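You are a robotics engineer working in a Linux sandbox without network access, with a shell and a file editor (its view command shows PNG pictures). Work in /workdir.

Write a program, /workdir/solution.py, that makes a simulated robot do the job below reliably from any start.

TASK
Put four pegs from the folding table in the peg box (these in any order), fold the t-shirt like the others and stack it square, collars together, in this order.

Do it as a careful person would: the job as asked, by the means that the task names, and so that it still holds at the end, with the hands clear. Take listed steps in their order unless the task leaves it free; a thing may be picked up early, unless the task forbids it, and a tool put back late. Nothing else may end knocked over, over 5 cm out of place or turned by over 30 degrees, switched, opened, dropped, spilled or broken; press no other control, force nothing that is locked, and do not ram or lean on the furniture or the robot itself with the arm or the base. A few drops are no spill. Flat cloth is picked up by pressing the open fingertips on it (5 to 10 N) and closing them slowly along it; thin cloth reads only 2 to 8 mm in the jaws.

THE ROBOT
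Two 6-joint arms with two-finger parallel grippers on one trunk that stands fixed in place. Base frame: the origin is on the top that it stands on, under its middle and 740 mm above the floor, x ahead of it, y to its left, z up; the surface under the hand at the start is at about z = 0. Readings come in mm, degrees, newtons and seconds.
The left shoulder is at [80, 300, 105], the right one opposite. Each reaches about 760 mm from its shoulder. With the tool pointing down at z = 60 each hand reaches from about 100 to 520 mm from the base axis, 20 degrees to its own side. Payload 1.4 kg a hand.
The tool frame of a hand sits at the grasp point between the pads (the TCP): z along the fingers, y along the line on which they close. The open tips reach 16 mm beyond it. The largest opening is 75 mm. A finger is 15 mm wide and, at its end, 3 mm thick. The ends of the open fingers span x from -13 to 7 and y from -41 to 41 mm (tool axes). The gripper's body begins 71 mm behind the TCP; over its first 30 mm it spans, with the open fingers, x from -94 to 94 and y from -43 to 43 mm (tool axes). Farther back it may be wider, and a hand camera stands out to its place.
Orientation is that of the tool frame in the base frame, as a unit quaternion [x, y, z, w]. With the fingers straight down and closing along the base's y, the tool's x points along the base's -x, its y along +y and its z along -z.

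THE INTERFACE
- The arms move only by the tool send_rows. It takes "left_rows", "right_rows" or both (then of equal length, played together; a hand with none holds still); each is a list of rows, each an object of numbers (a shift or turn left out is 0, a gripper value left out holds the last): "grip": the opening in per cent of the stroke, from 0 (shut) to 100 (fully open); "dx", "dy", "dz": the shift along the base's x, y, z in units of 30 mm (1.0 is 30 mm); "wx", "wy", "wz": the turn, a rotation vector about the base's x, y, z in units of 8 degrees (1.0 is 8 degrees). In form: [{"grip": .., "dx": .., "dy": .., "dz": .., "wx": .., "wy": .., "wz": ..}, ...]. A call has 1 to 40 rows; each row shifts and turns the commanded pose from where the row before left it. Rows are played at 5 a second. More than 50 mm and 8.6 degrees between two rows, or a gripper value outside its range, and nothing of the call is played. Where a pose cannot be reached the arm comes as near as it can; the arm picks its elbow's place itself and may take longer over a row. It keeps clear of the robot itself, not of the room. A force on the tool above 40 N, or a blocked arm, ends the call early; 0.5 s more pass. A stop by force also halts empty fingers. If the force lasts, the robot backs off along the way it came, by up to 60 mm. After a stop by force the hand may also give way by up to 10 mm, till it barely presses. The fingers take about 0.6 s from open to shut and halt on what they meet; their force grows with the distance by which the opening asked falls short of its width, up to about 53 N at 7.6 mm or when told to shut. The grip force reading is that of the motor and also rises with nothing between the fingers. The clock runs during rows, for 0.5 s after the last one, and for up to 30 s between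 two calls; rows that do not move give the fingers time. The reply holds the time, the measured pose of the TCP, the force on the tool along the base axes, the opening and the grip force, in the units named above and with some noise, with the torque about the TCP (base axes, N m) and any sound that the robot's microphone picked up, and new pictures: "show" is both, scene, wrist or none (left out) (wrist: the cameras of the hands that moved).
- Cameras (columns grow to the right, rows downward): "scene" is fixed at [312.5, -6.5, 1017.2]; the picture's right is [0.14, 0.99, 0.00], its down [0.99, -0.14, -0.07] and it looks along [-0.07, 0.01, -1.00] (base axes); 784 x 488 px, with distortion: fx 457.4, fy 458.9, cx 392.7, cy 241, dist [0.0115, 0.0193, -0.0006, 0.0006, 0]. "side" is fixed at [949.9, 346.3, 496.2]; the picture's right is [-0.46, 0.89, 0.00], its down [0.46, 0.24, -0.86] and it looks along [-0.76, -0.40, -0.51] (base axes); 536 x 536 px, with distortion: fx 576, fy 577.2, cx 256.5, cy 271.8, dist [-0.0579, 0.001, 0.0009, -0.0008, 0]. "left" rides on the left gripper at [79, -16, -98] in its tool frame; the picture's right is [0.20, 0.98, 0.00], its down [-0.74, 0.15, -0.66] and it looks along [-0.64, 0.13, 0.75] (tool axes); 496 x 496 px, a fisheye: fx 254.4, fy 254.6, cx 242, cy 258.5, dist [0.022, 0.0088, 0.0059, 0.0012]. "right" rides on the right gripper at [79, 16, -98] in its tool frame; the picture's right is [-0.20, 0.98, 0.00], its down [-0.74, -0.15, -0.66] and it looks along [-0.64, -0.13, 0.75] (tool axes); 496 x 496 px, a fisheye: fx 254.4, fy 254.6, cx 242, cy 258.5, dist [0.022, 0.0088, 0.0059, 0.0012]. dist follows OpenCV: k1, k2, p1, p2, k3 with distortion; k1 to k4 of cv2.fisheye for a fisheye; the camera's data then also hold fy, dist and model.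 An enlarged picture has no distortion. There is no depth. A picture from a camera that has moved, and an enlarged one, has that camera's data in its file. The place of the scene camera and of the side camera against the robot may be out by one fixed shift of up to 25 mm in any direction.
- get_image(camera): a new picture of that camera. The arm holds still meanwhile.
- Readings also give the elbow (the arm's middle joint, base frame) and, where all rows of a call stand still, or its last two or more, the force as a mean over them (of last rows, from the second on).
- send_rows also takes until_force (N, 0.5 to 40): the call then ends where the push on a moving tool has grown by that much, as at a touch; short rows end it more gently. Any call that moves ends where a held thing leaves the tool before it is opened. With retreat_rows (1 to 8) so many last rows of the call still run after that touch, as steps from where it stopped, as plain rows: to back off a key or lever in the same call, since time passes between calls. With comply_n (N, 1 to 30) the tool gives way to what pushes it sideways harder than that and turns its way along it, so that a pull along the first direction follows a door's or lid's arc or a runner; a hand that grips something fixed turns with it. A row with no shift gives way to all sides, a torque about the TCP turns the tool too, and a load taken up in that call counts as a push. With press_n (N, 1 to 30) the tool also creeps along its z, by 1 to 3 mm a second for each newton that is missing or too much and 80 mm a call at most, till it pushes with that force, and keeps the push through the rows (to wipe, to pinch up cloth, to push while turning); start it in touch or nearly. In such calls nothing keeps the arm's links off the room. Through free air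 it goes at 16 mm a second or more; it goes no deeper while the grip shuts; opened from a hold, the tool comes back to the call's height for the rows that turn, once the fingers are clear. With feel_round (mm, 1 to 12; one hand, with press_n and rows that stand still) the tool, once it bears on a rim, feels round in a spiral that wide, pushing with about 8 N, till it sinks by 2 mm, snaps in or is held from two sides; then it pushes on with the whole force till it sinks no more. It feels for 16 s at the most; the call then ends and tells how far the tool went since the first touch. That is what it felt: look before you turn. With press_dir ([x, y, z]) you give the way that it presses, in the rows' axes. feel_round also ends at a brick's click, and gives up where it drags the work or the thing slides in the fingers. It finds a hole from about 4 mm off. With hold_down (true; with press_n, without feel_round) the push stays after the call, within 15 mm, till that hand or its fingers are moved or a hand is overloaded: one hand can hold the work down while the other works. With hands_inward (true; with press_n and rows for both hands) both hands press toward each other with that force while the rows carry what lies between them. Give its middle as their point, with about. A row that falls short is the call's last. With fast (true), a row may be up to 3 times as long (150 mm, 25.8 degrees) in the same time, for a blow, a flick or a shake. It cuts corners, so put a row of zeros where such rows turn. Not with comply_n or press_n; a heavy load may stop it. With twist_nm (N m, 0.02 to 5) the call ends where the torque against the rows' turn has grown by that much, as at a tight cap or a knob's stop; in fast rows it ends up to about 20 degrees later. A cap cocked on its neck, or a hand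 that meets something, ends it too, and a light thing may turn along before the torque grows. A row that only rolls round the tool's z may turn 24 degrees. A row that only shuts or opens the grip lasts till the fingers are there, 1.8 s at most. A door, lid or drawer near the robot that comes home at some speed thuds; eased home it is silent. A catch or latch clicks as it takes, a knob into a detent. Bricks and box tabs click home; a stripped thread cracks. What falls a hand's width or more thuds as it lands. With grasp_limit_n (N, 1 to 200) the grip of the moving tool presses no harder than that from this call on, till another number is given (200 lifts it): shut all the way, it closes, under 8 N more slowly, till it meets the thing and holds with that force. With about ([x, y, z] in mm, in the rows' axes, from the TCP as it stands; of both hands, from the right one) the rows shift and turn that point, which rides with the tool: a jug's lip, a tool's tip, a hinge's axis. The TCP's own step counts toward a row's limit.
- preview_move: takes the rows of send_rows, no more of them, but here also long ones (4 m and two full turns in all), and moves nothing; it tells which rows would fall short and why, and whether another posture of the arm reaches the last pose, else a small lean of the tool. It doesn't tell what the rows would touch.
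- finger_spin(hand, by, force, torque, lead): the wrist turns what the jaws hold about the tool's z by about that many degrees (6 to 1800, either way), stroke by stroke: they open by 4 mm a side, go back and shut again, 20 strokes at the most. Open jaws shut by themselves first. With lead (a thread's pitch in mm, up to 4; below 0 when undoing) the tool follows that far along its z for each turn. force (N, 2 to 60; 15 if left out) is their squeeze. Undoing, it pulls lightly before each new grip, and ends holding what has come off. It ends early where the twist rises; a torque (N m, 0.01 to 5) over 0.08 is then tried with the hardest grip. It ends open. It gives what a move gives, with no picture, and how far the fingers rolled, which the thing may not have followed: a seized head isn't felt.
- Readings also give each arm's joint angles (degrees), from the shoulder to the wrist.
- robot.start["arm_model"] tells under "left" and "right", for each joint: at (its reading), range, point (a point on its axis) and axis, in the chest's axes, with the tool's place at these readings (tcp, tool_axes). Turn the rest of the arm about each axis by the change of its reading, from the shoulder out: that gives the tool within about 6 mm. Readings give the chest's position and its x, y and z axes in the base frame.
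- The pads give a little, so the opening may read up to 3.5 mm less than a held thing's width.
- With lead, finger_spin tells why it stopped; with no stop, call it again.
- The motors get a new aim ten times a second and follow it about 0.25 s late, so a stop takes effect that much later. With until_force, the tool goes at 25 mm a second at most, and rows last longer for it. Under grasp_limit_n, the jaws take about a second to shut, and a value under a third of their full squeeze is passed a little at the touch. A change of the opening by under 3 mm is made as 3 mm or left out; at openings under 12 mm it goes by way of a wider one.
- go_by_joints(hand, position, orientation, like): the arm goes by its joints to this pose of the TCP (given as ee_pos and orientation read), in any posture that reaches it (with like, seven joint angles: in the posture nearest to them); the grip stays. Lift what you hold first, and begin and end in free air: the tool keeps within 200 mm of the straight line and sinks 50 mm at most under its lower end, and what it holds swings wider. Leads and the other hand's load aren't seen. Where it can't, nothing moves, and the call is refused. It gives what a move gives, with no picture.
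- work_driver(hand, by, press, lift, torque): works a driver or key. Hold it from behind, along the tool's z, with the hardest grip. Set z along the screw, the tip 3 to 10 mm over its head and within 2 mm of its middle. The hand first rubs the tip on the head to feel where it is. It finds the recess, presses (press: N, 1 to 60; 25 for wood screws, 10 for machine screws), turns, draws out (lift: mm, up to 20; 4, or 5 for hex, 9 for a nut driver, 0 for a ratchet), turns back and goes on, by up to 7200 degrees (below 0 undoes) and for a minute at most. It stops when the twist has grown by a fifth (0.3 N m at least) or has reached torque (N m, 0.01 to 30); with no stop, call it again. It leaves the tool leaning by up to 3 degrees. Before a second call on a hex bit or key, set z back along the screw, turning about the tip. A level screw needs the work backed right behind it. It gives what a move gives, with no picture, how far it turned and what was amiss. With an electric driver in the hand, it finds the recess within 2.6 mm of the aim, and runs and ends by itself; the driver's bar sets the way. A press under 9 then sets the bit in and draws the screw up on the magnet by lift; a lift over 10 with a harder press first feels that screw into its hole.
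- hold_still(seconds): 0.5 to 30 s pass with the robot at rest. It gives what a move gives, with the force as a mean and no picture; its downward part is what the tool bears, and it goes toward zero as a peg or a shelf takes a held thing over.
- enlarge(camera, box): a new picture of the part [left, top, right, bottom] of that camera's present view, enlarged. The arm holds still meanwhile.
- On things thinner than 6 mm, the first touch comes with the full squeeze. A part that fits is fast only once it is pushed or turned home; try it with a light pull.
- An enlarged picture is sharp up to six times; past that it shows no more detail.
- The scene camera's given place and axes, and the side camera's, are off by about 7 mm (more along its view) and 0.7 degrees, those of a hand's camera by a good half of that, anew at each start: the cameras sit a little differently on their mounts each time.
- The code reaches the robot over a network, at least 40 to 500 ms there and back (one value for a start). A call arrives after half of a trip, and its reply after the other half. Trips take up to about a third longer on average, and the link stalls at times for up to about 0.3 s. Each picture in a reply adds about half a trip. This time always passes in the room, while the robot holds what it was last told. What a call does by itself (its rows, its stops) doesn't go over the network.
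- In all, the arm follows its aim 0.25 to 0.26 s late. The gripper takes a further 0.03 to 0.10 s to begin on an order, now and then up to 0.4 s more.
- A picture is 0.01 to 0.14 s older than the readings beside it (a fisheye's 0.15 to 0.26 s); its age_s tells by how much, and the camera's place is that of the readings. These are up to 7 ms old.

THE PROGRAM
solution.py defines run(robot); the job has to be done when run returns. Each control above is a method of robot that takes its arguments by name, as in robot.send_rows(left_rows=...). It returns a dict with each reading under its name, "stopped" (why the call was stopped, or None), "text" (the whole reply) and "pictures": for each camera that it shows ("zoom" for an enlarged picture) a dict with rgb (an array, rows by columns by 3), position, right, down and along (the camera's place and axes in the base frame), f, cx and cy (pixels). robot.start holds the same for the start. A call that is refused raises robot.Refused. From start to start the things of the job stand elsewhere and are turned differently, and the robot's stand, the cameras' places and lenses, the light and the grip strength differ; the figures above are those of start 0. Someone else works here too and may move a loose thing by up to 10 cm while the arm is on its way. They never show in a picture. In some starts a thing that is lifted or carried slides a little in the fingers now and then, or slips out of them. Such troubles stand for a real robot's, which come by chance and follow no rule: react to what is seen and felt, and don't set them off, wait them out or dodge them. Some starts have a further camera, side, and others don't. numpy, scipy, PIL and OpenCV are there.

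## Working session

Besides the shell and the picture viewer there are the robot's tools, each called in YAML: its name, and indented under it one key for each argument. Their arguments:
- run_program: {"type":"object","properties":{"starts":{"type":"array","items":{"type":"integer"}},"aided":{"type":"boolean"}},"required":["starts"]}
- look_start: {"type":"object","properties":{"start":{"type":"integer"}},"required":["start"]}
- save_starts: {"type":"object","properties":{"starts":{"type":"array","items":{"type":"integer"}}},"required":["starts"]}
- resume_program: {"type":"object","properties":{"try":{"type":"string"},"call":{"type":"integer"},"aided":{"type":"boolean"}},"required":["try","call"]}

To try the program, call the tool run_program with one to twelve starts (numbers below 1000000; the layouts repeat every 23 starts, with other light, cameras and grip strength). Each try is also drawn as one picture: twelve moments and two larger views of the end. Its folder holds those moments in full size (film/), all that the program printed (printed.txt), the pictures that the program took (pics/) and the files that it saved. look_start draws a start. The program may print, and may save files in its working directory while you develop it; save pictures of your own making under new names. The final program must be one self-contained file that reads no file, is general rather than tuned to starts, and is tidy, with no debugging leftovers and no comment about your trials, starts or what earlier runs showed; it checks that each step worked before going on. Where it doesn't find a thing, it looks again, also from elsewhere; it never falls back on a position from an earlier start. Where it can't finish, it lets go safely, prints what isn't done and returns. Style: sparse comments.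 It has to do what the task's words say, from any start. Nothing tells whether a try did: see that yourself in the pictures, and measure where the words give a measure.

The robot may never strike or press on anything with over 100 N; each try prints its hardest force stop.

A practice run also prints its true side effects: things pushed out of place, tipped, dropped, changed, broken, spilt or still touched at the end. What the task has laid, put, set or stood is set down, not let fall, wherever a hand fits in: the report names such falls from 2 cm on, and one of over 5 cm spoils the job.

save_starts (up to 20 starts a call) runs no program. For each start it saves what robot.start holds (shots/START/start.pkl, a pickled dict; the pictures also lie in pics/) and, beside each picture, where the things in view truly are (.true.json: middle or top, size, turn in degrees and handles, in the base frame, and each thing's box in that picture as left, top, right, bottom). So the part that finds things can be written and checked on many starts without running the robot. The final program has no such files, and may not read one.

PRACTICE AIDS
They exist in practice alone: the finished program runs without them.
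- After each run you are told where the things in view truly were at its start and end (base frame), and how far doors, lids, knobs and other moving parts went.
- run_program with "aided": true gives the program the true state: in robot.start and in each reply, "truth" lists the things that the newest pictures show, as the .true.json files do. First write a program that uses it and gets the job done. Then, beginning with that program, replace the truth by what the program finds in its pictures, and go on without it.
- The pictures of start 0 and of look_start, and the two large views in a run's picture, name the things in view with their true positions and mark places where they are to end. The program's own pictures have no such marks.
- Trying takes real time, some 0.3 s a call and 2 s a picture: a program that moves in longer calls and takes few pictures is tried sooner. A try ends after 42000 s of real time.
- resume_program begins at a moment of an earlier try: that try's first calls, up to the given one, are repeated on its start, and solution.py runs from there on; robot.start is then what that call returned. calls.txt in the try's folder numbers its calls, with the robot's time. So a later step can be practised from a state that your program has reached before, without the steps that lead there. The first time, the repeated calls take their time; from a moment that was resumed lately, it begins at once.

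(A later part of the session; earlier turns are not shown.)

```bash
cd /workdir && cat src/i_pile.py src/j_stack.py src/devlog.py src/exp10.py
```

```text
def spin(deg):
    return np.exp(1j * np.radians(deg))


def level(z):
    """Complex numbers as points of the table."""
    return np.stack([np.real(z), np.imag(z)], -1)


def fingertip(arm, p, yaw, lean):
    """The waypoint that has the shut fingertips skim the table at p; a far-reaching arm is soft and has to bear down."""
    w = waypoint(p, 0, yaw, lean)
    w[:3] = at(p - 14 * attitude(w)[:2, 2], np.interp(arm.span(p), (380, 660), (3, -17)) + tip_drop(w, 0))
    return w


class Pile:
    """The pile of folded shirts, which a fingertip pushes into reach of both hands and back. Its frame heads for the fold."""

    def __init__(self, bench):
        self.bench, self.rig = bench, bench.rig
        centre, collar, self.length, self.width = bench.pile
        self.home = self.frame = Frame(centre, wrap(collar + 180))
        self.top = PILE_TOP
        self.note_cloth(np.zeros(GRID.shape[:2], bool))
        self.sides, self.slants, self.turns, self.lengths, backs, asides = np.array(list(self.strokes())).T
        self.contacts = spin(self.sides) * (1j * asides - backs)

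    def strokes(self):
        """Pushes on a side that move the pile along an arc: the slanted force's lever sets the bend."""
        for side, slant, bend, length in itertools.product((0, 90, 180, 270), (0, -15, 15), (0, -0.15, 0.15, -0.3, 0.3), (25, 55, 95, 145)):
            back = (self.width if side % 180 else self.length) / 2 + 9
            aside = -(math.radians(bend) * 72 ** 2 + back * way(slant)[1]) / way(slant)[0]
            if abs(aside) < 62:
                yield side, slant, bend * length, length, back, aside

    def note_cloth(self, mask):
        self.cloth, self.free = mask, depth_in(self.bench.table & ~mask)

    def mask(self, view):
        table = self.bench.table
        mask = pile_mask(view, table)[0]
        if self.top == PILE_TOP:
            return mask
        blue = shirt_mask(view, table, PILE_TOP + 4)
        return blue | mask if (grown(blue, 6) & mask).any() and (mask & ~grown(blue, 60)).sum() < 50 else blue

    def locate(self, before=None):
        """Measures where the pile lies, given where it is expected and where it was."""
        loaded, known = self.top > PILE_TOP, [self.frame, before or self.frame]
        spots = [known[0].origin, known[1].origin, self.home.origin]
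        view = self.bench.look()
        for radius in (150, 200, 170, 220, 170, 220, 0):
            mask = self.mask(view) if view else None
            if view and mask.sum() > 6000 and (grown(mask, 6) & ~view.plan(PILE_TOP)[1]).sum() < 60:
                centre, yaw, length, width = measure_packet(mask)
                note('pile at', centre, yaw, length, width, self.frame)  # dev
                if dist((length, width), (self.length, self.width)) < (60 if loaded else 18):
                    guess = min(known, key=lambda frame: dist(frame.origin, centre)).head
                    self.frame = Frame(centre, guess + wrap(yaw - guess, 90 if loaded else 180))
                    self.bench.pile = centre, self.frame.head + 180, self.length, self.width
                    return
            if radius:
                spots = [GRID[mask].mean(0)] + spots if view and mask.sum() > 2500 else spots
                view = self.rig.peek(spots[0], radius)
                spots = spots[1:] + spots[:1]
        raise Failed('the pile was lost from sight')

    def room(self, centre, head):
        """How far the pile stays off the table's edge and the cloth, at poses with complex centres."""
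        ring = along(rectangle(np.zeros(2), 0, self.length, self.width)[[0, 1, 2, 3, 0]], 55) @ (1, 1j)
        return sample(self.free, level(centre[..., None] + spin(head)[..., None] * ring)).min(-1)

    def pushed(self, centre, head, share=1.0):
        """The poses to which a share of each stroke leads."""
        turns = share * self.turns
        return centre + share * self.lengths * spin(head + self.sides + self.slants + turns / 2), head + turns

    def strain(self, centre, head):
        """How far each stroke's contact lies beyond what each arm reaches with ease."""
        tip, ahead = centre + spin(head) * self.contacts, spin(head + self.sides)
        reaches = (735, 720, 690, 660, 620, 580, 470, 380) if self.top == PILE_TOP else (735, 715, 680, 635, 570, 490, 420, 360)
        strains = []
        for arm in self.rig.arms.values():
            out = tip - complex(*arm.base)
            reach = np.interp(np.abs(np.angle(ahead / out, deg=True)), (60, 75, 90, 105, 120, 135, 150, 180), reaches)
            strains.append(np.max([np.abs(out) - reach, 200 - np.abs(out), 230 - np.abs(tip), -5 * (62 + arm.side * np.angle(out, deg=True)),
                                   2 * (70 - arm.off_fence(level(tip - 60 * ahead)))], 0))
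        return np.array(strains)

    def plan(self, excesses):
        """The strokes that begin the best series of pushes to a pose where no excess is left, the best first."""
        centre, head, spent = np.array([[complex(*self.frame.origin)]]), np.array([[self.frame.head]]), np.zeros((1, 1))
        first = np.arange(len(self.sides))[None]
        ratings = np.full(first.size, np.inf)
        for _ in range(6):
            end = self.pushed(centre, head)
            strain = np.maximum(self.strain(centre, head), self.strain(*end)).min(0)
            landing = sample(self.free, level(centre + spin(head) * (self.contacts - 26 * spin(self.sides))))
            spent = spent + 10 + 0.02 * self.lengths + 0.08 * (np.abs(self.turns) + np.abs(self.slants)) + np.interp(strain, (-30, 0, 30, 300), (0, 4, 60, 9000))
            spent = spent + 3 * np.maximum(10 - np.minimum(self.room(*end), self.room(*self.pushed(centre, head, 0.5))), 0) + np.maximum(15 - landing, 0)
            total = (spent + np.maximum(np.array(excesses(*end)) + 14, 0).sum(0)).ravel()
            first = np.broadcast_to(first, spent.shape).ravel()
            np.minimum.at(ratings, first, total)
            order = np.argsort(total)[:6000]
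            cells = np.c_[level(end[0].ravel()[order]) // 22, end[1].ravel()[order] // 9]
            kept = order[np.sort(np.unique(cells, axis=0, return_index=True)[1])[:150]]
            centre, head, spent, first = (values.ravel()[kept, None] for values in (*end, spent, first))
        note('plan', np.sort(ratings)[:3])  # dev
        return np.argsort(ratings)

    def clearance(self, hand, w, frame):
        """How far the gripper stays off the table, the cloth on it and the pile."""
        points = self.rig.arms[hand].shell(raised(w, tip_drop(w, 0)))
        beside = (np.abs(frame.of(points[:, :2])) - (self.length / 2 + 4, self.width / 2 + 4)).max(1)
        return min((points[:, 2] - 2 - 20 * sample(self.cloth, points)).min(), np.maximum(beside, points[:, 2] - self.top - 3).min())

    def pushers(self, hand, contacts, frames):
        """(cost, hand, path) of the ways to lead the fingertips through contacts, which head the way of the push."""
        arm = self.rig.arms[hand]
        for ahead, roll in itertools.product((8, 22, 35), range(-120, 121, 30)):
            path = []
            for contact in contacts:
                az = arm.radial(contact.origin)
                ways = (fingertip(arm, contact.origin, az + roll, ahead * contact.axes[0] + extra * way(az)) for extra in sorted(range(-30, 70, 5), key=abs))
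                path += itertools.islice((w for w in ways if arm.margin(w) > 3.5), 1)
            room = min(self.clearance(hand, *pair) for pair in zip(path, frames)) if len(path) == len(contacts) else -99
            if room > -2:
                lean = max(math.hypot(*w[4:]) for w in path)
                yield 0.5 * lean + 14 * (ahead < 20) - 3 * min(room, 10) + 0.02 * abs(roll) + 3 * max(0, 8 - arm.room(arm.sweep(path))), hand, path

    def push(self, stroke):
        """Makes a stroke with a fingertip on the bottom shirt; returns whether an arm can."""
        rig, start = self.rig, (complex(*self.frame.origin), self.frame.head)
        poses = [[values[stroke] for values in self.pushed(*start, share)] for share in (0, 0, 0.33, 0.67, 1, 1)]
        frames = [Frame(level(centre), head) for centre, head in poses]
        contacts = [Frame(f(level(self.contacts[stroke] - gap * spin(self.sides[stroke]))), f.head + self.sides[stroke])
                    for f, gap in zip(frames, (26, 0, 0, 0, 0, 20))]
        able = [hand for hand, strain in zip(HANDS, self.strain(*start)[:, stroke]) if strain < 40]
        for _, hand, path in sorted((o for h in able for o in self.pushers(h, contacts, frames)), key=lambda o: o[0])[:6:2]:
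            if rig.can_follow({hand: [raised(path[0], 110)] + path}):
                note('push', hand, self.sides[stroke], self.slants[stroke], self.turns[stroke], self.lengths[stroke], self.frame, frames[-1], path[1], path[-2])  # dev
                rig.park([OTHER[hand]])
                rig.travel({hand: raised(path[0], 110)}, opening=0)
                rig.move({hand: [raised(path[0], 50), path[0]]}, speed=[170, 80], rest=1)
                note('floor', rig.pos(hand)[2] - tip_drop(path[0], 0))  # dev
                if rig.pos(hand)[2] < tip_drop(path[0], 0) + 12 and rig.move({hand: path[1:-1]}, speed=[70, 100, 100, 100], rest=1):
                    self.frame = frames[-1]
                note('pushed', rig.pos(hand) - rig.aim[hand][:3], rig.pos(hand)[2] - tip_drop(path[-2], 0))  # dev
                back = rig.here(hand, shift=path[-1][:2] - path[-2][:2])
                rig.move({hand: [raised(back, back[2] + 15), raised(back, 150)]}, speed=[100, 230])
                return True
        return False

    def slide(self, excesses):
        """Pushes the pile till none of the excesses of its pose is above zero. Returns the largest that is left."""
        for pushes in itertools.count():
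            before = self.frame
            left = np.max(excesses(np.array([complex(*before.origin)]), np.array([before.head])))
            note('left', left)  # dev
            if left < 2.5 * max(0, pushes - 3) or pushes == 12 or not any(map(self.push, self.plan(excesses)[:25])):
                return left
            self.locate(before)

    def off_home(self, centre, head):
        return [np.abs(centre - complex(*self.home.origin)) - 24, 2 * (np.abs(head - self.home.head) - 12)]

    def is_home(self):
        return dist(self.frame.origin, self.home.origin) < 40 and abs(self.frame.head - self.home.head) < 22

    def go_home(self):
        if dist(self.frame.origin, self.home.origin) > 1:
            self.locate()
            self.slide(self.off_home)
        if not self.is_home():
            raise Failed('the pile is not back in its place')

    def out_of_reach(self, centre, head):
        """By how much a pose of the pile keeps both hands from laying a shirt on it."""
        excesses = [24 - self.room(centre, head), 3 * (np.abs(head + 12) - 34)]
        for hand, arm in self.rig.arms.items():
            fold, collar = (np.abs(centre + spin(head) * complex(s, 64 * SIDE[hand]) - complex(*arm.base))
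                            for s in (self.length / 2 - 15, -self.length / 2 - 20))
            excesses += [fold - 615, collar - 580, 255 - collar]
        return excesses


class Stacker(Folder):
    """Brings the folded shirt onto the pile."""

    def __init__(self, bench):
        super().__init__(bench)
        self.pile = Pile(bench)

    def set_down(self, hand):
        """With the pile in the working space, the shirt is left as a heap next to the trunk."""
        if self.pile.is_home():
            return super().set_down(hand)
        here = self.rig.aim[hand]
        self.rig.move({hand: [raised(here, max(here[2], 130)), self.over(hand, (here[:2] + self.frame(100, 0)) / 2, 450),
                              self.over(hand, self.frame(100, 0), 520), self.over(hand, self.frame(100, 0), 70)]}, 260)
        self.let_go([hand])

    def station(self, hand, w, source, goal, s, z):
        """The waypoint that has a hand's fingertips, which pinched at w by a source frame, at s and z by a goal frame."""
        arm, turn = self.rig.arms[hand], goal.head - source.head
        fit = arm.within(waypoint(goal(s, source.of(w[:2])[1]), z + 8, w[3] + turn))
        return arm.within(raised(fit - np.r_[10 * attitude(fit)[:2, 2], 0, 0, 0, 0], z + tip_drop(fit, 4)))

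    def transfer(self, mask, packet, goal):
        """Hangs the packet from its fold, lowers its collar end before the pile and draws it onto the top."""
        source, long = packet.frame, packet.size[0]
        base, half = self.bench.ground(source.origin), self.pile.length / 2

        def creep(w):
            return 14 * closing_way(w, -source.axes[0])

        def course(hand, w):
            held = w + np.r_[creep(w) + 8 * attitude(w)[:2, 2], 0, 0, 0, 0]
            s = source.of(held[:2])[0]
            stations = [(source, s, base + 40), (source, s - 30, base + 155), (source, s - 60, base + long + 40),
                        (goal, -half - 20, PILE_TOP + long), (goal, -half - 15, PILE_TOP + long - 40),
                        (goal, -10, PILE_TOP + 90), (goal, s - 25, PILE_TOP + 30), (goal, s, PILE_TOP + 10)]
            return [self.station(hand, held, source, *station) for station in stations]

        paths = self.choose(self.end_pinches(mask, source, 0, 16, 64), course)
        if paths is None:
            self.miss('the pile is out of reach')
        self.pinch(paths, {h: creep(path[1]) for h, path in paths.items()})
        self.carry({h: path[2:6] for h, path in paths.items()}, [130, 200, 220, 200])
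        snap(self)  # dev
        self.carry({h: path[6:] for h, path in paths.items()}, [120, 170, 150, 90], rest=1)
        note('laid', {h: self.rig.pos(h) - p[-1][:3] for h, p in paths.items()})  # dev
        self.let_go(paths, dict.fromkeys(paths, 9 * goal.axes[0]))

    def misfit(self, packet):
        """How far the packet's edges lie from the pile's, at the worst corner."""
        corners = self.pile.frame.of(rectangle(packet.frame.origin, packet.frame.head, *packet.size))
        return np.abs(corners - rectangle(np.zeros(2), 0, self.pile.length, self.pile.width)).max()

    def lay_on_pile(self, head):
        """Lays the packet on the pile, and again for as long as that may make it squarer."""
        pile, lead = self.pile, np.array([8.0, 0.0])

        def fetch():
            mask = self.see(8.0)
            self.transfer(mask, Packet(mask, head), Frame(pile.frame(lead), pile.frame.head))

        self.insist(fetch)
        for attempt in range(3):
            mask = self.see(PILE_TOP + 6)
            packet = Packet(mask, pile.frame.head)
            excess = max(self.untidiness(packet), self.misfit(packet) - 20)
            note('on pile', pile.frame.of(packet.frame.origin), packet.frame.head - pile.frame.head, self.untidiness(packet), self.misfit(packet))  # dev
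            record(self, 'on pile')  # dev
            if excess < 2 * attempt or excess > 45 or attempt == 2:
                break
            lead -= 0.7 * np.clip(pile.frame.of(packet.frame.origin), -18, 18)
            self.insist(lambda: self.transfer(mask, packet, Frame(pile.frame(lead), pile.frame.head)))
        self.expect(excess - 6, 'the t-shirt does not lie square on the pile')
        pile.top = PILE_TOP + 22
        pile.note_cloth(np.zeros_like(mask))

    def make_room(self):
        """Takes a spoilt shirt off the pile and pushes the pile home, so that the shirt can be spread again."""
        pile = self.pile
        for _ in range(4):
            mask = self.see(20.0)
            lying_on = grown(mask, -14) & filled(rectangle(pile.frame.origin, pile.frame.head, pile.length, pile.width))
            if lying_on.sum() < 20:
                break
            spot = min(GRID[lying_on], key=lambda p: dist(p, pile.frame.origin))
            for hand in sorted(HANDS, key=lambda h: self.rig.arms[h].span(spot)):
                paths = self.choose({hand: self.pinches(hand, spot, pile.frame.head, 0.1)})
                if paths:
                    with contextlib.suppress(Spoilt):
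                        self.pinch(paths)
                        self.set_down(hand)
                    break
        pile.note_cloth(grown(mask, 4))
        pile.go_home()

    def stack(self):
        pile = self.pile
        for _ in range(7):
            try:
                mask, head = self.fold()
                pile.note_cloth(grown(mask, 4))
                pile.locate()
                if pile.slide(pile.out_of_reach) > 40:
                    raise Failed('the pile could not be brought within reach')
                return self.lay_on_pile(head)
            except Spoilt:
                note('SPOILT', repr(__import__('sys').exc_info()[1]))  # dev
                if not pile.is_home():
                    self.make_room()
        raise Failed('the t-shirt could not be folded and stacked neatly')


import pickle, time
_LOG = []
_F = []
def _fmt(x):
    if isinstance(x, np.ndarray): return np.round(x, 1).tolist()
    if isinstance(x, (float, np.floating)): return round(float(x), 2)
    if isinstance(x, (list, tuple)): return [_fmt(y) for y in x]
    if isinstance(x, Frame): return _fmt([x.origin, x.head])
    if isinstance(x, dict): return {k: _fmt(y) for k, y in x.items()}
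    return x
def note(*a):
    if not _F: _F.append(open('log.txt', 'w'))
    print(*(['mask'] if a[0] == 'mask' else [_fmt(x) for x in a]), file=_F[0], flush=True)
    if not str(a[0]).startswith('  #'): _LOG.append(('note', tuple(repr(x) if isinstance(x, (Exception, Frame)) else x for x in a), {}))
_call = Rig.call
_N = [0]
def _logged(self, name, **kw):
    t = time.time()
    r = _call(self, name, **kw)
    _N[0] += 1
    notes = [l[:170] for l in r['text'].split('\n') if not l.startswith(('left_', 'right_', 'chest', 'time', 'left joints', 'right joints', 'taken', 'stops so far'))]
    hands = [h for h in HANDS if h + '_rows' in kw and h + '_ee_pos' in r]
    st = ' '.join(f"{h[0]}{np.round(self.pos(h)).astype(int).tolist()} w{r[h+'_width']} F{np.round(r[h+'_ft_force']).astype(int).tolist()}" for h in hands)
    n = len(kw[hands[0] + '_rows']) if hands else kw.get('camera', '')
    note(f"  #{_N[0]} t={r.get('time')} +{time.time()-t:.0f}s {name} {n} {st}", *notes)
    for x in r.get('truth') or []:
        if x['name'] == 'blue t-shirt' and name != 'preview_move' and r.get('pictures'): note('  # shirt', np.array(x['own_corners']).astype(int).tolist(), x['neck'], x['lies_open'])
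    _LOG.append((name, kw, dict(r, call=_N[0], errors={h: self.arms[h].errors.copy() for h in HANDS}, scene_error=self.scene_error.copy(), aim={h: self.aim[h].copy() for h in HANDS},
                 reading={h: self.reading(h) for h in HANDS}, widths={h: self.width(h) for h in HANDS})))
    return r
Rig.call = _logged
def dump(robot):
    with open('log.pkl', 'wb') as f: pickle.dump((robot.start, _LOG), f)

def truth_now():
    T={}
    for e in _LOG[::-1]:
        if e[0] in('get_image','enlarge'):
            for t in e[2].get('truth') or []: T.setdefault(t['name'],t)
            break
    return T
def record(c,tag,p=None,radius=150):
    if p is not None: c.rig.peek(np.array(p,float),radius)
    note('TRUTH',tag,_N[0],[(n[:10],t['centre'],t.get('yaw')) for n,t in truth_now().items() if 'shirt' in n])
def snap(c):
    if 'side' in c.rig.robot.start['pictures']: c.rig.call('get_image',camera='side')
def checkpoint(c,tag):
    B=c.bench; rig=c.rig
    _LOG.append(('state',dict(tag=tag,call=_N[0],errors={h:rig.arms[h].errors for h in HANDS},scene_error=rig.scene_error,homes=rig.homes,limits=B.limits,pile=B.pile,box=B.box,box_home=B.box_home,
        home=(c.pile.home.origin,c.pile.home.head),frame=(c.frame.origin,c.frame.head),stage=c.stage,held=c.held,aim=dict(rig.aim),sent=dict(rig.sent)),{}))
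    note('CHECKPOINT',tag,_N[0],round(time.time()-_T0[0]))
_T0=[time.time()]
def _wrap(cls,name,after=None,before=None):
    f=getattr(cls,name)
    def g(self,*a,**k):
        if before: before(self)
        r=f(self,*a,**k)
        if after: after(self,r)
        return r
    setattr(cls,name,g)
def _limit(minutes):
    def check(c):
        if time.time()-_T0[0]>minutes*60: raise Failed('time')
    return check
_wrap(Cloth,'spread',lambda c,r:checkpoint(c,'spread'))
_wrap(Folder,'fold_sides',lambda c,r:checkpoint(c,'strip'))
_wrap(Folder,'fold',lambda c,r:(checkpoint(c,'packet'),record(c,'packet')))
_wrap(Stacker,'lay_on_pile',lambda c,r:checkpoint(c,'stacked'),lambda c:checkpoint(c,'slid'))
_wrap(Pile,'locate',lambda P,r:note('TRUTH pile',P.frame,[(n[7],t['centre'],t['yaw']-90) for n,t in truth_now().items() if 'folded' in n]))

def one_handed(c):
    P=c.pile; rig=c.rig; mask=c.see(PILE_TOP+6); pk=Packet(mask,P.frame.head); long=pk.size[0]; goal=P.frame; half=P.length/2
    def creep(w): return 14*closing_way(w,-pk.frame.axes[0])
    def course(hand,w):
        held=w+np.r_[creep(w)+8*attitude(w)[:2,2],0,0,0,0]; s=pk.frame.of(held[:2])[0]
        return [c.station(hand,held,pk.frame,*st) for st in [(pk.frame,s,90),(pk.frame,s-30,200),(pk.frame,s-90,long+80),(goal,-half-20,PILE_TOP+long),(goal,-half-15,PILE_TOP+long-40),(goal,-10,PILE_TOP+90),(goal,s-25,PILE_TOP+30),(goal,s,PILE_TOP+10)]]
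    p=pk.frame(long/2-16,0); hand=min(HANDS,key=lambda h:rig.arms[h].span(p))
    paths=c.choose({hand:c.pinches(hand,p,pk.frame.head,1.2)},course)
    if paths is None: return note('ONE none')
    c.pinch(paths,{hand:creep(paths[hand][1])}); c.carry({hand:paths[hand][2:6]},[130,200,220,200]); snap(c)
    c.carry({hand:paths[hand][6:]},[120,170,150,90],rest=1); c.let_go(paths,{hand:9*goal.axes[0]})
    pk=Packet(c.see(PILE_TOP+6),goal.head); note('ONE',goal.of(pk.frame.origin),pk.frame.head-goal.head,c.untidiness(pk),c.misfit(pk)); record(c,'one',goal.origin)
_wrap(Cloth,'open_further',before=_limit(55))
_hp=Cloth.hem_pinches; _uses=[0]
def _hem(self,hand,mask,corner,other):
    _uses[0]+=1; note('HEMPINCH',_uses[0])
    return _hp(self,hand,mask,corner,other) if _uses[0]<=4 else self.tip_pinches(hand,mask,corner)
Cloth.hem_pinches=_hem
def run(robot):
    _T0[0]=time.time()
    try:
        rig=Rig(robot); B=Bench(rig); B.survey()
        try: B.stow_pegs(); B.clear_box()
        except Failed as e: note('FAILED',e); print(e)
        c=Stacker(B); P=c.pile; checkpoint(c,'heap'); ok=True; c.patience=0
        try: c.stack()
        except Failed as e: note('FAILED',e); print(e); ok=False
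        try: P.go_home()
        except Failed as e: note('FAILED',e); print(e)
        if ok:
            B.restore_box(); record(c,'final',P.frame.origin); checkpoint(c,'final')
            if P.home.origin[0]<620 and time.time()-_T0[0]<65*60: one_handed(c)
        B.look(); note('END',time.time()-_T0[0])
    except Exception as e:
        import traceback; note(traceback.format_exc()); print(repr(e)[:100])
    finally: dump(robot)
```

```bash
cd /workdir && cp -r src src_017 && grep -n -A12 "def station" src_016/j_stack.py; cat tmp/common.py tmp/lib.py tmp/pic.py tmp/cp.py tmp/edit.py
```

```text
16:    def station(self, hand, w, source, goal, s, z):
17-        """The waypoint that has a hand's fingertips, which pinched at w by a source frame, at s and z by a goal frame."""
18-        arm = self.rig.arms[hand]
19-        fit = arm.within(waypoint(goal(s, source.of(w[:2])[1]), z + 8, w[3] + goal.head - source.head,
20-                                  rot_z(goal.head - source.head)[:2, :2] @ w[4:]))
21-        down = attitude(fit)[:, 2]
22-        return arm.within(raised(fit - np.r_[10 * down[:2], 0, 0, 0, 0], z + tip_drop(fit, 4)))
23-
24-    def fold_onto(self, mask, strip):
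25-        """Hangs the strip by its collar end, lays its lower half on the pile and folds the upper half back over it."""
26-        goal, top, half = self.pile.frame, PILE_TOP, self.pile.length / 2 + 3
27-        jaw, sweep = self.style['end'][1], self.style['sweep']
28-
import pickle,cv2,numpy as np,json
def load(s): return pickle.load(open(f'/workdir/shots/{s}/start.pkl','rb'))
def truth(s,c='scene'): return json.load(open(f'/workdir/shots/{s}/pics/000_{c}.true.json'))['things']
def project(cam,P):
    P=np.asarray(P,float); d=P-np.asarray(cam['position'])
    x=d@np.asarray(cam['right']); y=d@np.asarray(cam['down']); z=d@np.asarray(cam['along'])
    k=cam.get('dist'); fy=cam.get('fy',cam['f'])
    if cam.get('model')=='fisheye':
        r=np.hypot(x,y)+1e-9; t=np.arctan2(r,z); t2=t*t
        s=t*(1+t2*(k[0]+t2*(k[1]+t2*(k[2]+t2*k[3]))))/r; a=x*s; b=y*s
    else:
        z=np.maximum(z,1e-3); a=x/z; b=y/z
        if k is not None:
            r2=np.minimum(a*a+b*b,2); g=1+r2*(k[0]+r2*(k[1]+r2*k[4]))
            a,b=a*g+2*k[2]*a*b+k[3]*(r2+2*a*a), b*g+k[2]*(r2+2*b*b)+2*k[3]*a*b
    return np.stack([cam['f']*a+cam['cx'],fy*b+cam['cy']],-1)
def top(cam,z=0,x0=-100,x1=1000,y0=-700,y1=700,res=2.):
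    xs=np.arange(x1,x0,-res); ys=np.arange(y1,y0,-res)
    X,Y=np.meshgrid(xs,ys,indexing='ij'); uv=project(cam,np.stack([X,Y,np.full_like(X,z)],-1)).astype(np.float32)
    return cv2.remap(cam['rgb'],uv[...,0],uv[...,1],cv2.INTER_LINEAR)
def runlog(run,s): return pickle.load(open(f'/workdir/runs/{run}_start{s}/log.pkl','rb'))
def sheet(ims,cols,path='/workdir/tmp/a.png',h=None):
    h=h or ims[0].shape[0]; ims=[cv2.resize(i,(int(round(i.shape[1]*h/i.shape[0])),h),interpolation=cv2.INTER_AREA) for i in ims]
    rows=[np.hstack(ims[i:i+cols]) for i in range(0,len(ims),cols)]; w=max(r.shape[1] for r in rows)
    cv2.imwrite(path,np.vstack([np.pad(r,((0,0),(0,w-r.shape[1]),(0,0))) for r in rows])[:,:,::-1])
def label(im,t):
    im=np.ascontiguousarray(im).copy(); cv2.putText(im,str(t),(4,18),0,0.6,(255,255,0),2); return im
import os
for _f in ('a','b'):
    if os.path.exists(f'/workdir/tmp/{_f}.png'): os.remove(f'/workdir/tmp/{_f}.png')
import sys,glob; sys.path.insert(0,'/workdir/tmp')
from common import *
import time
for f in sorted(glob.glob('/workdir/src/[a-j]_*.py')): exec(compile(open(f).read(),f,'exec'))
def show(a,x0=-80,x1=900,y0=-660,y1=660):
    a=np.asarray(a)
    if a.dtype==bool: a=a*255.
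    if a.ndim==2: a=np.dstack([a]*3)
    i0,j0=cell_of((x0,y0)).astype(int); i1,j1=cell_of((x1,y1)).astype(int)
    return np.ascontiguousarray(np.clip(a[i0:i1,j0:j1],0,255).astype(np.uint8)[::-1,::-1])
def draw(im,pts,col=(255,0,0),closed=True):
    cv2.polylines(im,[np.round(cell_of(pts)[:,::-1]*16).astype(np.int32)],closed,col,1,cv2.LINE_8,4)
def dot(im,p,col=(255,0,0),r=3): cv2.circle(im,tuple(np.round(cell_of(p)[::-1]).astype(int).tolist()),r,col,-1)
def tmask(lim): return ((GRID>lim[0])&(GRID<lim[1])).all(-1)
from lib import *
from v2 import view_of
import functools
@functools.lru_cache(4)
def rl(run,s): return runlog(run,s)
def entry(run,s,call): return next(e for e in rl(run,s)[1] if e[0]!='note' and e[2].get('call')==call)
def raw(run,s,call):
    e=entry(run,s,call); return label(next(iter(e[2]['pictures'].values()))['rgb'],f'{s}:{call}')
def top(run,s,call,box=(110,620,-280,280),z=4,res=1.0):
    e=entry(run,s,call); v=view_of(e[2],e[1]['camera']); X,Y=np.meshgrid(np.arange(box[1],box[0],-res),np.arange(box[3],box[2],-res),indexing='ij')
    im=cv2.remap(v.picture['rgb'],v.pixels(np.dstack([X,Y,X*0+z])).astype(np.float32),None,cv2.INTER_CUBIC)
    for t in e[2].get('truth') or []:
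        if t['name']=='blue t-shirt':
            for p,c in zip(t['own_corners']+[t['neck']],((255,255,0),(255,160,0),(0,255,0),(0,255,255),(255,0,255))):
                q=(int((box[3]-p[1])/res),int((box[1]-p[0])/res)); cv2.circle(im,q,3,c,-1); cv2.putText(im,str(int(p[2])),(q[0]+5,q[1]),0,.4,c,1)
    return label(im,f'{s}:{call}')
def calls(run,s,cam=None): return [(e[2]['call'],e[1]['camera']) for e in rl(run,s)[1] if e[0] in('get_image','enlarge') and (cam is None or e[1]['camera']==cam)]
from pic import *
def cps(run,s): return {e[1]['tag']:e[1] for e in rl(run,s)[1] if e[0]=='state'}
def after(run,s,call,n=1): return [c for c,cam in calls(run,s) if c>call][:n]
def edit(p,*pairs):
    p='/workdir/'+p; s=open(p).read()
    for a,b in pairs:
        if isinstance(a,tuple): a=s[s.index(a[0]):s.index(a[1],s.index(a[0])+1) if a[1] else None]
        assert s.count(a)==1,(p,s.count(a),a)
        s=s.replace(a,b)
    open(p,'w').write(s)
```

```bash
cd /workdir && grep -n "CHECKPOINT\|FAILED\|SPOILT" runs/017_start*/log.txt | cut -c1-150 | head -90; tail -60 runs/017_start65/log.txt | cut -c1-260
```

```text
runs/017_start46/log.txt:261:CHECKPOINT heap 176 424
runs/017_start46/log.txt:429:CHECKPOINT spread 262 2768
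runs/017_start46/log.txt:458:CHECKPOINT strip 277 3125
runs/017_start46/log.txt:509:SPOILT Spoilt('the collar is not folded over straight')
runs/017_start46/log.txt:514:FAILED time
runs/017_start48/log.txt:194:CHECKPOINT heap 110 366
runs/017_start48/log.txt:282:CHECKPOINT spread 154 1564
runs/017_start48/log.txt:309:CHECKPOINT strip 168 2001
runs/017_start48/log.txt:332:CHECKPOINT packet 178 2303
runs/017_start48/log.txt:459:CHECKPOINT slid 235 2606
runs/017_start48/log.txt:556:SPOILT Spoilt('the cloth could not be pinched')
runs/017_start48/log.txt:701:FAILED time
runs/017_start49/log.txt:205:CHECKPOINT heap 119 408
runs/017_start49/log.txt:296:CHECKPOINT spread 165 1740
runs/017_start49/log.txt:325:SPOILT Spoilt('the cloth could not be pinched')
runs/017_start49/log.txt:333:CHECKPOINT spread 184 2094
runs/017_start49/log.txt:358:SPOILT Spoilt('the cloth could not be pinched')
runs/017_start49/log.txt:465:FAILED time
runs/017_start50/log.txt:180:CHECKPOINT heap 102 484
runs/017_start50/log.txt:247:CHECKPOINT spread 135 1395
runs/017_start50/log.txt:275:CHECKPOINT strip 150 1929
runs/017_start50/log.txt:298:CHECKPOINT packet 160 2236
runs/017_start50/log.txt:365:CHECKPOINT slid 189 2426
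runs/017_start50/log.txt:462:SPOILT Spoilt('the cloth could not be pinched')
runs/017_start50/log.txt:601:FAILED time
runs/017_start52/log.txt:180:CHECKPOINT heap 102 313
runs/017_start52/log.txt:461:FAILED time
runs/017_start53/log.txt:674:CHECKPOINT heap 593 797
runs/017_start53/log.txt:758:CHECKPOINT spread 635 2012
runs/017_start53/log.txt:787:CHECKPOINT strip 650 2431
runs/017_start53/log.txt:811:CHECKPOINT packet 661 2768
runs/017_start53/log.txt:898:CHECKPOINT slid 700 2943
runs/017_start53/log.txt:995:SPOILT Spoilt('the cloth could not be pinched')
runs/017_start53/log.txt:1095:FAILED time
runs/017_start54/log.txt:160:FAILED only 3 of the four pegs are in the box
runs/017_start54/log.txt:162:CHECKPOINT heap 93 308
runs/017_start59/log.txt:203:CHECKPOINT heap 124 478
runs/017_start59/log.txt:289:CHECKPOINT spread 167 1756
runs/017_start59/log.txt:316:CHECKPOINT strip 181 2205
runs/017_start59/log.txt:340:CHECKPOINT packet 192 2576
runs/017_start59/log.txt:455:CHECKPOINT slid 244 2835
runs/017_start59/log.txt:552:SPOILT Spoilt('the cloth could not be pinched')
runs/017_start59/log.txt:739:FAILED time
runs/017_start64/log.txt:201:CHECKPOINT heap 116 463
runs/017_start64/log.txt:287:CHECKPOINT spread 159 1749
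runs/017_start64/log.txt:314:CHECKPOINT strip 173 2203
runs/017_start64/log.txt:338:CHECKPOINT packet 184 2679
runs/017_start64/log.txt:438:CHECKPOINT slid 229 4176
runs/017_start64/log.txt:535:SPOILT Spoilt('the cloth could not be pinched')
runs/017_start64/log.txt:597:FAILED time
runs/017_start65/log.txt:210:CHECKPOINT heap 132 384
runs/017_start65/log.txt:322:CHECKPOINT spread 187 1979
runs/017_start65/log.txt:351:CHECKPOINT strip 202 2371
runs/017_start65/log.txt:375:CHECKPOINT packet 213 2628
runs/017_start65/log.txt:500:CHECKPOINT slid 276 2981
runs/017_start65/log.txt:528:SPOILT Spoilt('the cloth slipped or the arm was stopped')
runs/017_start65/log.txt:612:FAILED time
runs/017_start67/log.txt:253:CHECKPOINT heap 168 415
runs/017_start67/log.txt:384:CHECKPOINT spread 237 2199
runs/017_start67/log.txt:415:SPOILT Spoilt('the cloth could not be pinched')
runs/017_start67/log.txt:425:CHECKPOINT spread 259 2607
runs/017_start67/log.txt:450:SPOILT Spoilt('the cloth could not be pinched')
runs/017_start67/log.txt:458:CHECKPOINT spread 276 3144
runs/017_start67/log.txt:489:SPOILT Spoilt('the cloth could not be pinched')
runs/017_start67/log.txt:511:FAILED time
runs/017_start68/log.txt:180:CHECKPOINT heap 102 421
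runs/017_start68/log.txt:359:FAILED time
pile at [682.2, -124.2] 112.31 215.67 179.22 [[683.4, -133.8], -67.65]
TRUTH pile [[682.2, -124.2], -67.69] [['y', [685.0, -125.0, 31.0], -69.0], ['r', [690.0, -120.0, 10.0], -72.0]]
left 11.92
plan [16.5, 16.8, 21.1]
  #308 t=None +3s preview_move   every row is in reach
push right 90.0 -15.0 -7.5 25.0 [[682.2, -124.2], -67.69] [[707.2, -122.6], -75.19] [565.7, -113.1, 6.9, 110.3, 20.4, 8.4] [593.1, -96.5, 4.8, 110.8, 21.3, 5.6]
  #309 t=566.0 +8s send_rows 14 r[544, -122, 108] w0.0 F[7, 4, 3]
  #310 t=567.9 +4s send_rows 6 r[544, -122, 13] w0.0 F[1, 0, 0]
floor -2.63
  #311 t=569.8 +6s send_rows 6 r[590, -97, 11] w0.0 F[-11, -6, 1]
pushed [-3.3, -1.0, 6.6] -4.34
  #312 t=571.6 +5s send_rows 5 r[578, -103, 156] w0.0 F[-3, -2, -1]
  #313 t=575.4 +9s send_rows 15 r[115, -589, 200] w0.0 F[1, -2, 1]
  #314 t=None +1s get_image scene 
  # shirt [[243, 44, 2], [237, -62, 2], [196, -32, 27], [178, 43, 1]] [279.0, -8.0, 4.0] 0.15
  #315 t=579.6 +9s send_rows 14 r[594, -139, 303] w0.0 F[0, 1, 0]
  #316 t=None +1s get_image right 
  # shirt [[243, 44, 2], [237, -62, 2], [196, -32, 27], [178, 43, 1]] [279.0, -8.0, 4.0] 0.15
pile at [693.9, -123.9] 107.97 216.59 178.86 [[707.2, -122.6], -75.19]
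TRUTH pile [[693.9, -123.9], -72.03] [['y', [697.0, -124.0, 31.0], -74.0], ['r', [696.0, -119.0, 10.0], -75.0]]
left 0.86
plan [12.0, 12.0, 12.3]
  #317 t=None +3s preview_move   every row is in reach
push right 90.0 -15.0 0.0 25.0 [[693.9, -123.9], -72.03] [[718.9, -122.6], -72.03] [587.2, -130.8, 5.8, -72.2, 20.9, 6.8] [612.2, -129.5, 4.1, -72.8, 20.9, 6.8]
  #318 t=583.2 +4s send_rows 6 r[566, -139, 103] w0.0 F[-8, -2, -2]
  #319 t=585.1 +4s send_rows 6 r[567, -139, 12] w0.0 F[3, 1, 3]
floor -3.32
  #320 t=587.0 +6s send_rows 6 r[609, -130, 11] w0.0 F[-6, -1, 2]
pushed [-2.9, -0.1, 7.2] -4.33
  #321 t=588.9 +5s send_rows 5 r[596, -132, 153] w0.0 F[10, 1, 4]
  #322 t=592.5 +7s send_rows 14 r[116, -591, 197] w0.0 F[0, -2, 1]
  #323 t=None +1s get_image scene 
  # shirt [[243, 44, 2], [237, -62, 2], [196, -32, 27], [178, 43, 1]] [279.0, -8.0, 4.0] 0.15
  #324 t=596.8 +9s send_rows 14 r[596, -141, 302] w0.0 F[2, 2, 2]
  #325 t=None +1s get_image right 
  # shirt [[243, 44, 2], [237, -62, 2], [196, -32, 27], [178, 43, 1]] [279.0, -8.0, 4.0] 0.15
pile at [702.4, -122.8] 107.18 216.59 178.86 [[718.9, -122.6], -72.03]
TRUTH pile [[702.4, -122.8], -72.82] [['y', [705.0, -123.0, 31.0], -75.0], ['r', [704.0, -118.0, 10.0], -76.0]]
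left -6.2
  #326 t=600.9 +7s send_rows 14 r[114, -589, 201] w0.0 F[0, -2, 2]
  #327 t=None +1s enlarge scene  1.26 times; it has an f, cx and cy of its own
  # shirt [[243, 44, 2], [237, -62, 2], [196, -32, 27], [178, 43, 1]] [279.0, -8.0, 4.0] 0.15
mask
stage heap True
FAILED time
  #328 t=None +2s get_image scene 
  # shirt [[243, 44, 2], [237, -62, 2], [196, -32, 27], [178, 43, 1]] [279.0, -8.0, 4.0] 0.15
  #329 t=605.6 +8s send_rows 14 r[595, -138, 300] w0.0 F[-4, 0, -4]
  #330 t=None +1s get_image right 
  # shirt [[243, 44, 2], [237, -62, 2], [196, -32, 27], [178, 43, 1]] [279.0, -8.0, 4.0] 0.15
  #331 t=609.3 +7s send_rows 11 r[482, -184, 300] w0.0 F[-1, -2, -2]
  #332 t=None +1s get_image right 
  # shirt [[243, 44, 2], [237, -62, 2], [196, -32, 27], [178, 43, 1]] [279.0, -8.0, 4.0] 0.15
pile at [703.9, -124.7] 107.18 215.85 183.93 [[702.4, -122.8], -72.82]
TRUTH pile [[703.9, -124.7], -72.82] [['y', [705.0, -123.0, 31.0], -75.0], ['r', [704.0, -118.0, 10.0], -76.0]]
left -8.5
  #333 t=612.9 +6s send_rows 12 r[115, -589, 200] w0.0 F[2, -6, 4]
  #334 t=None +1s get_image scene 
  # shirt [[243, 44, 2], [237, -62, 2], [196, -32, 27], [178, 43, 1]] [279.0, -8.0, 4.0] 0.15
END 3715.03
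```

```bash
cd /workdir && sed -n 500,530p runs/017_start65/log.txt | cut -c1-330; echo; sed -n 459,475p runs/017_start48/log.txt | cut -c1-330; grep -h "stopped\|force" runs/017_start59/log.txt runs/017_start50/log.txt runs/017_start67/log.txt | cut -c1-250 | head
```

```text
CHECKPOINT slid 276 2981
  #277 t=None +2s enlarge scene  1.26 times; it has an f, cx and cy of its own
  # shirt [[128, -17, 6], [124, 33, 12], [239, 47, 9], [194, 19, 21]] [129.0, 20.0, 10.0] 0.26
mask
packet [[215.9, -5.8], -5.01] [207.8, 188.7] 3.65 0.97 [-0.6, 0.4, 0.3]
try 343.97 [28.1, 27.05]
  #278 t=None +5s preview_move   left hand would fall short: row 15 (row 15: the arm would meet the other arm; short by 8.0 mm and 0.0 degrees; another posture of the arm reaches the last pose) right hand would fall short: row 11, 12, 13, 14, 15 (row 11: the arm would meet the other arm; short by 7.0 mm and 2.0 degrees; another 
try 358.37 [35.3, 34.25]
  #279 t=None +1s preview_move   every row is in reach
pinch {'left': [309.6, 52.0, 16.9, 65.0, -5.1, -10.9], 'right': [295.5, -78.4, 16.9, 105.0, -3.1, 11.6]}
  #280 t=498.0 +8s send_rows 12 l[311, 52, 72] w34.9 F[2, -1, 2]
  #281 t=501.9 +13s send_rows 14 r[309, -68, 90] w35.1 F[4, 1, 10]
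  #282 t=503.6 +45s send_rows 5 l[307, 76, 24] w34.7 F[2, 7, 14] r[320, -47, 58] w35.1 F[-2, -7, 21]
lacking True {'left': 0.0, 'right': 0.0} {'left': [-2.4, 24.4, 7.5], 'right': [24.5, 31.5, 41.2]}
  #283 t=505.5 +61s send_rows 5 l[315, 72, 23] w3.8 F[5, 6, 11] r[323, -43, 59] w12.4 F[1, -5, 20]
  #284 t=509.5 +93s send_rows 16 l[476, 238, 267] w2.0 F[6, 0, 5] r[392, 121, 270] w0.0 F[-6, -8, -6]
carry failed time: 509.5
left_ee_pos: [475.8, 238.6, 263.2]
left_orientation: [-0.239, 0.938, -0.085, 0.237]
left_ft_force: [5.6, 0.5, 4.7]
left_torque: [-0.08, 0.09, 0.07]
left_width: 2.0
left_grip_force: 51.9
le
  #285 t=511.3 +31s send_rows 4 r[391, 124, 322] w25.9 F[6, 6, 7]
  #286 t=515.5 +75s send_rows 17 r[115, -588, 199] w25.9 F[1, -1, 1]
  #287 t=520.2 +101s send_rows 20 l[219, 3, 69] w1.8 F[-1, 0, 1]
  #288 t=522.0 +45s send_rows 4 l[221, 3, 121] w25.7 F[1, -4, 0]
SPOILT Spoilt('the cloth slipped or the arm was stopped')
  #289 t=525.7 +21s send_rows 15 l[112, 596, 197] w25.7 F[0, -6, -5]
  #290 t=None +2s enlarge scene  1.26 times; it has an f, cx and cy of its own

CHECKPOINT slid 235 2606
  #236 t=None +2s enlarge scene  1.75 times; it has an f, cx and cy of its own
  # shirt [[149, -3, 18], [127, 21, 11], [186, -28, 15], [203, 24, 12]] [101.0, 21.0, 2.0] 0.26
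mask
packet [[197.8, 10.4], -2.08] [210.9, 189.7] 4.94 0.94 [-1.3, 0.8, 0.3]
try 742.32 [26.42, 2.69]
  #237 t=None +5s preview_move   left hand would fall short: row 5, 13, 16, 17 (row 5: the arm would meet the other arm; short by 52.0 mm and 12.0 degrees; another posture of the arm reaches the last pos right hand would fall short: row 5 (row 5: the arm would meet the other arm; short by 45.0 mm and 10.0 degrees; another postur
try 752.16 [2.78, 27.05]
  #238 t=None +1s preview_move   left hand would fall short: row 5, 13 (row 5: the arm would meet the other arm; short by 57.0 mm and 14.0 degrees; another posture of the arm reaches the last pose) right hand would fall short: row 5, 13 (row 5: the arm would meet the other arm; short by 48.0 mm and 13.0 degrees; another posture 
try 756.72 [33.62, 9.89]
  #239 t=None +2s preview_move   left hand would fall short: row 11, 12, 13, 14, 15, 16, 19, 22, 23 (row 11: the arm would meet the other arm; short by 116.0 mm and 26.0 degrees; another posture of the a right hand would fall short: row 15, 16 (row 15: the arm would meet the other arm; short by 14.0 mm and 0.0 degrees; another p
try 756.72 [33.62, 9.89]
  #240 t=None +2s preview_move   left hand would fall short: row 14, 19, 22, 23 (row 14: the arm would meet the other arm; short by 65.0 mm and 0.0 degrees; another posture of the arm reaches the last po right hand would fall short: row 11, 12, 13, 14 (row 11: the arm would meet the other arm; short by 130.0 mm and 30.0 degrees;
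try 766.56 [9.98, 34.25]
  #241 t=None +2s preview_move   left hand would fall short: row 14 (row 14: the arm would meet the other arm; short by 71.0 mm and 0.0 degrees; another posture of the arm reaches the last pose) right hand would fall short: row 11, 12, 13, 14 (row 11: the arm would meet the other arm; short by 128.0 mm and 34.0 degrees; another 
try 766.56 [9.98, 34.25]
  #242 t=None +2s preview_move   left hand would fall short: row 11, 12, 13, 14, 15, 16, 19 (row 11: the arm would meet the other arm; short by 110.0 mm and 28.0 degrees; another posture of the arm reach right hand would fall short: row 15, 16 (row 15: the arm would meet the other arm; short by 12.0 mm and 0.0 degrees; another p
  #206 t=388.3 +3s send_rows 9 l[180, 148, 24] w0.0 F[1, 0, 0] stopped in row 2 (left hand): the force on the tool passed its limit at 40 N (the readings are from after the stop); the commanded pose is now the measured one
  #213 t=402.7 +3s send_rows 9 l[179, 154, 23] w0.0 F[-1, -2, -1] stopped in row 2 (left hand): the force on the tool passed its limit at 40 N (the readings are from after the stop); the commanded pose is now the measured one
  #220 t=417.4 +3s send_rows 9 l[183, 151, 22] w0.0 F[0, 0, 0] stopped in row 3 (left hand): the force on the tool passed its limit at 40 N (the readings are from after the stop); the commanded pose is now the measured one
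  #227 t=432.2 +3s send_rows 9 l[198, 149, 22] w0.0 F[0, 0, -1] stopped in row 4 (left hand): the force on the tool passed its limit at 40 N (the readings are from after the stop); the commanded pose is now the measured one
  #234 t=447.5 +6s send_rows 9 l[232, 156, 21] w0.0 F[0, 0, 0] stopped in row 6 (left hand): the force on the tool passed its limit at 40 N (the readings are from after the stop); the commanded pose is now the measured one
  #330 t=582.4 +7s send_rows 12 r[447, 46, 19] w0.0 F[1, 0, 0] stopped in row 8 (right hand): the force on the tool passed its limit at 40 N (the readings are from after the stop); the commanded pose is now the measured one
  #172 t=356.6 +9s send_rows 12 r[704, -227, 8] w0.0 F[-9, 0, 1] stopped in row 9 (right hand): the force on the tool passed its limit at 40 N (the readings are from after the stop); the commanded pose is now the measured one
  #302 t=569.0 +23s send_rows 6 l[148, 192, 24] w25.8 F[-1, 0, 0] r[146, -191, 21] w25.8 F[0, -1, 0] stopped in row 2 (right hand): the arm was blocked (arm near the robot's body); the commanded pose is now the measured one
  #254 t=350.7 +35s send_rows 6 l[456, 145, 21] w35.0 F[0, -1, 1] r[173, 129, 27] w34.8 F[0, 1, 1] stopped in row 6 (left hand): the force on the tool passed its limit at 40 N (the readings are from after the stop); the commanded pose is now the meas
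```

```bash
cd /workdir && ls runs | sed 's/_start.*//' | sort | uniq -c | tr '\n' ' '; ls runs/017_start48 runs/016_start0; head -5 runs/017_start48/calls.txt; tail -3 runs/017_start48/calls.txt; wc -l runs/017_start48/calls.txt; ls runs | grep -E "^01[234]"; grep -n -B2 -A32 "def transfer\|def hang" src_010/*.py | cut -c1-200 | head -90
```

```text
      1 003       8 004      12 005       8 006      12 007      12 008      12 009      12 010      12 011      12 012      10 013      10 014      10 015      12 016      12 017 runs/016_start0:
calls.txt
film.png
log.pkl
log.txt
printed.txt
solution.py

runs/017_start48:
calls.txt
film.png
log.txt
printed.txt
solution.py
1 2.8 s send_rows
2 2.9 s get_image
3 6.2 s send_rows
4 6.3 s get_image
5 9.8 s send_rows
352 536.2 s enlarge
353 536.4 s get_image
354 536.9 s get_image
354 runs/017_start48/calls.txt
012_start10
012_start11
012_start19
012_start22
012_start27
012_start31
012_start33
012_start34
012_start4
012_start42
012_start45
012_start8
013_start10
013_start11
013_start19
013_start22
013_start31
013_start34
013_start4
013_start42
013_start45
013_start8
014_start10
014_start11
014_start19
014_start22
014_start31
014_start34
014_start4
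014_start42
014_start45
014_start8
src_010/j_stack.py-78-        self.rig.call('get_image', camera='side' if 'side' in self.rig.robot.start['pictures'] else 'scene')  # dev
src_010/j_stack.py-79-
src_010/j_stack.py:80:    def transfer(self, mask, packet, long, hang):
src_010/j_stack.py-81-        goal, top, half = self.pile.frame, PILE_TOP, self.pile.length / 2
src_010/j_stack.py-82-
src_010/j_stack.py-83-        def course(hand, w):
src_010/j_stack.py-84-            s = packet.of(w[:2])[0] - 14
src_010/j_stack.py-85-            end = s + (long / 2 - half) * -0.0
src_010/j_stack.py-86-            if hang:
src_010/j_stack.py-87-                stations = [(packet, s + 5, 40), (packet, s + 20, 155), (packet, s + 20, long + 40), (goal, -half - 20, long + top),
src_010/j_stack.py-88-                            (goal, -half - 15, long + top - 40), (goal, -10, top + 90), (goal, end - 25, top + 30), (goal, end, top + 10)]
src_010/j_stack.py-89-            else:
src_010/j_stack.py-90-                stations = [(packet, s + 10, 35), (goal, -half - 25, top + 25), (goal, -40, top + 20), (goal, end, top + 10)]
src_010/j_stack.py-91-            return [self.station(hand, w, packet, *station) for station in stations]
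src_010/j_stack.py-92-
src_010/j_stack.py-93-        self.style = dict(self.style, end=(0, 35, 16, 64))
src_010/j_stack.py-94-        paths = self.choose(self.end_pinches(mask, packet), course)
src_010/j_stack.py-95-        if paths is None:
src_010/j_stack.py-96-            raise Spoilt('the pile is out of reach')
src_010/j_stack.py-97-        self.pinch(paths, {h: 14 * closing_way(p[1], -packet.axes[0]) for h, p in paths.items()})
src_010/j_stack.py-98-        if hang:
src_010/j_stack.py-99-            self.carry({h: p[2:6] for h, p in paths.items()}, [130, 200, 220, 200])
src_010/j_stack.py-100-            self.snap()  # dev
src_010/j_stack.py-101-            self.carry({h: p[6:] for h, p in paths.items()}, [120, 170, 150, 90], rest=1)
src_010/j_stack.py-102-        else:
src_010/j_stack.py-103-            self.carry({h: p[2:] for h, p in paths.items()}, [100, 130, 130, 120], rest=1)
src_010/j_stack.py-104-        note('laid', {h: self.rig.pos(h) - p[-1][:3] for h, p in paths.items()})  # dev
src_010/j_stack.py-105-        self.let_go(paths, dict.fromkeys(paths, 9 * goal.axes[0]))
```

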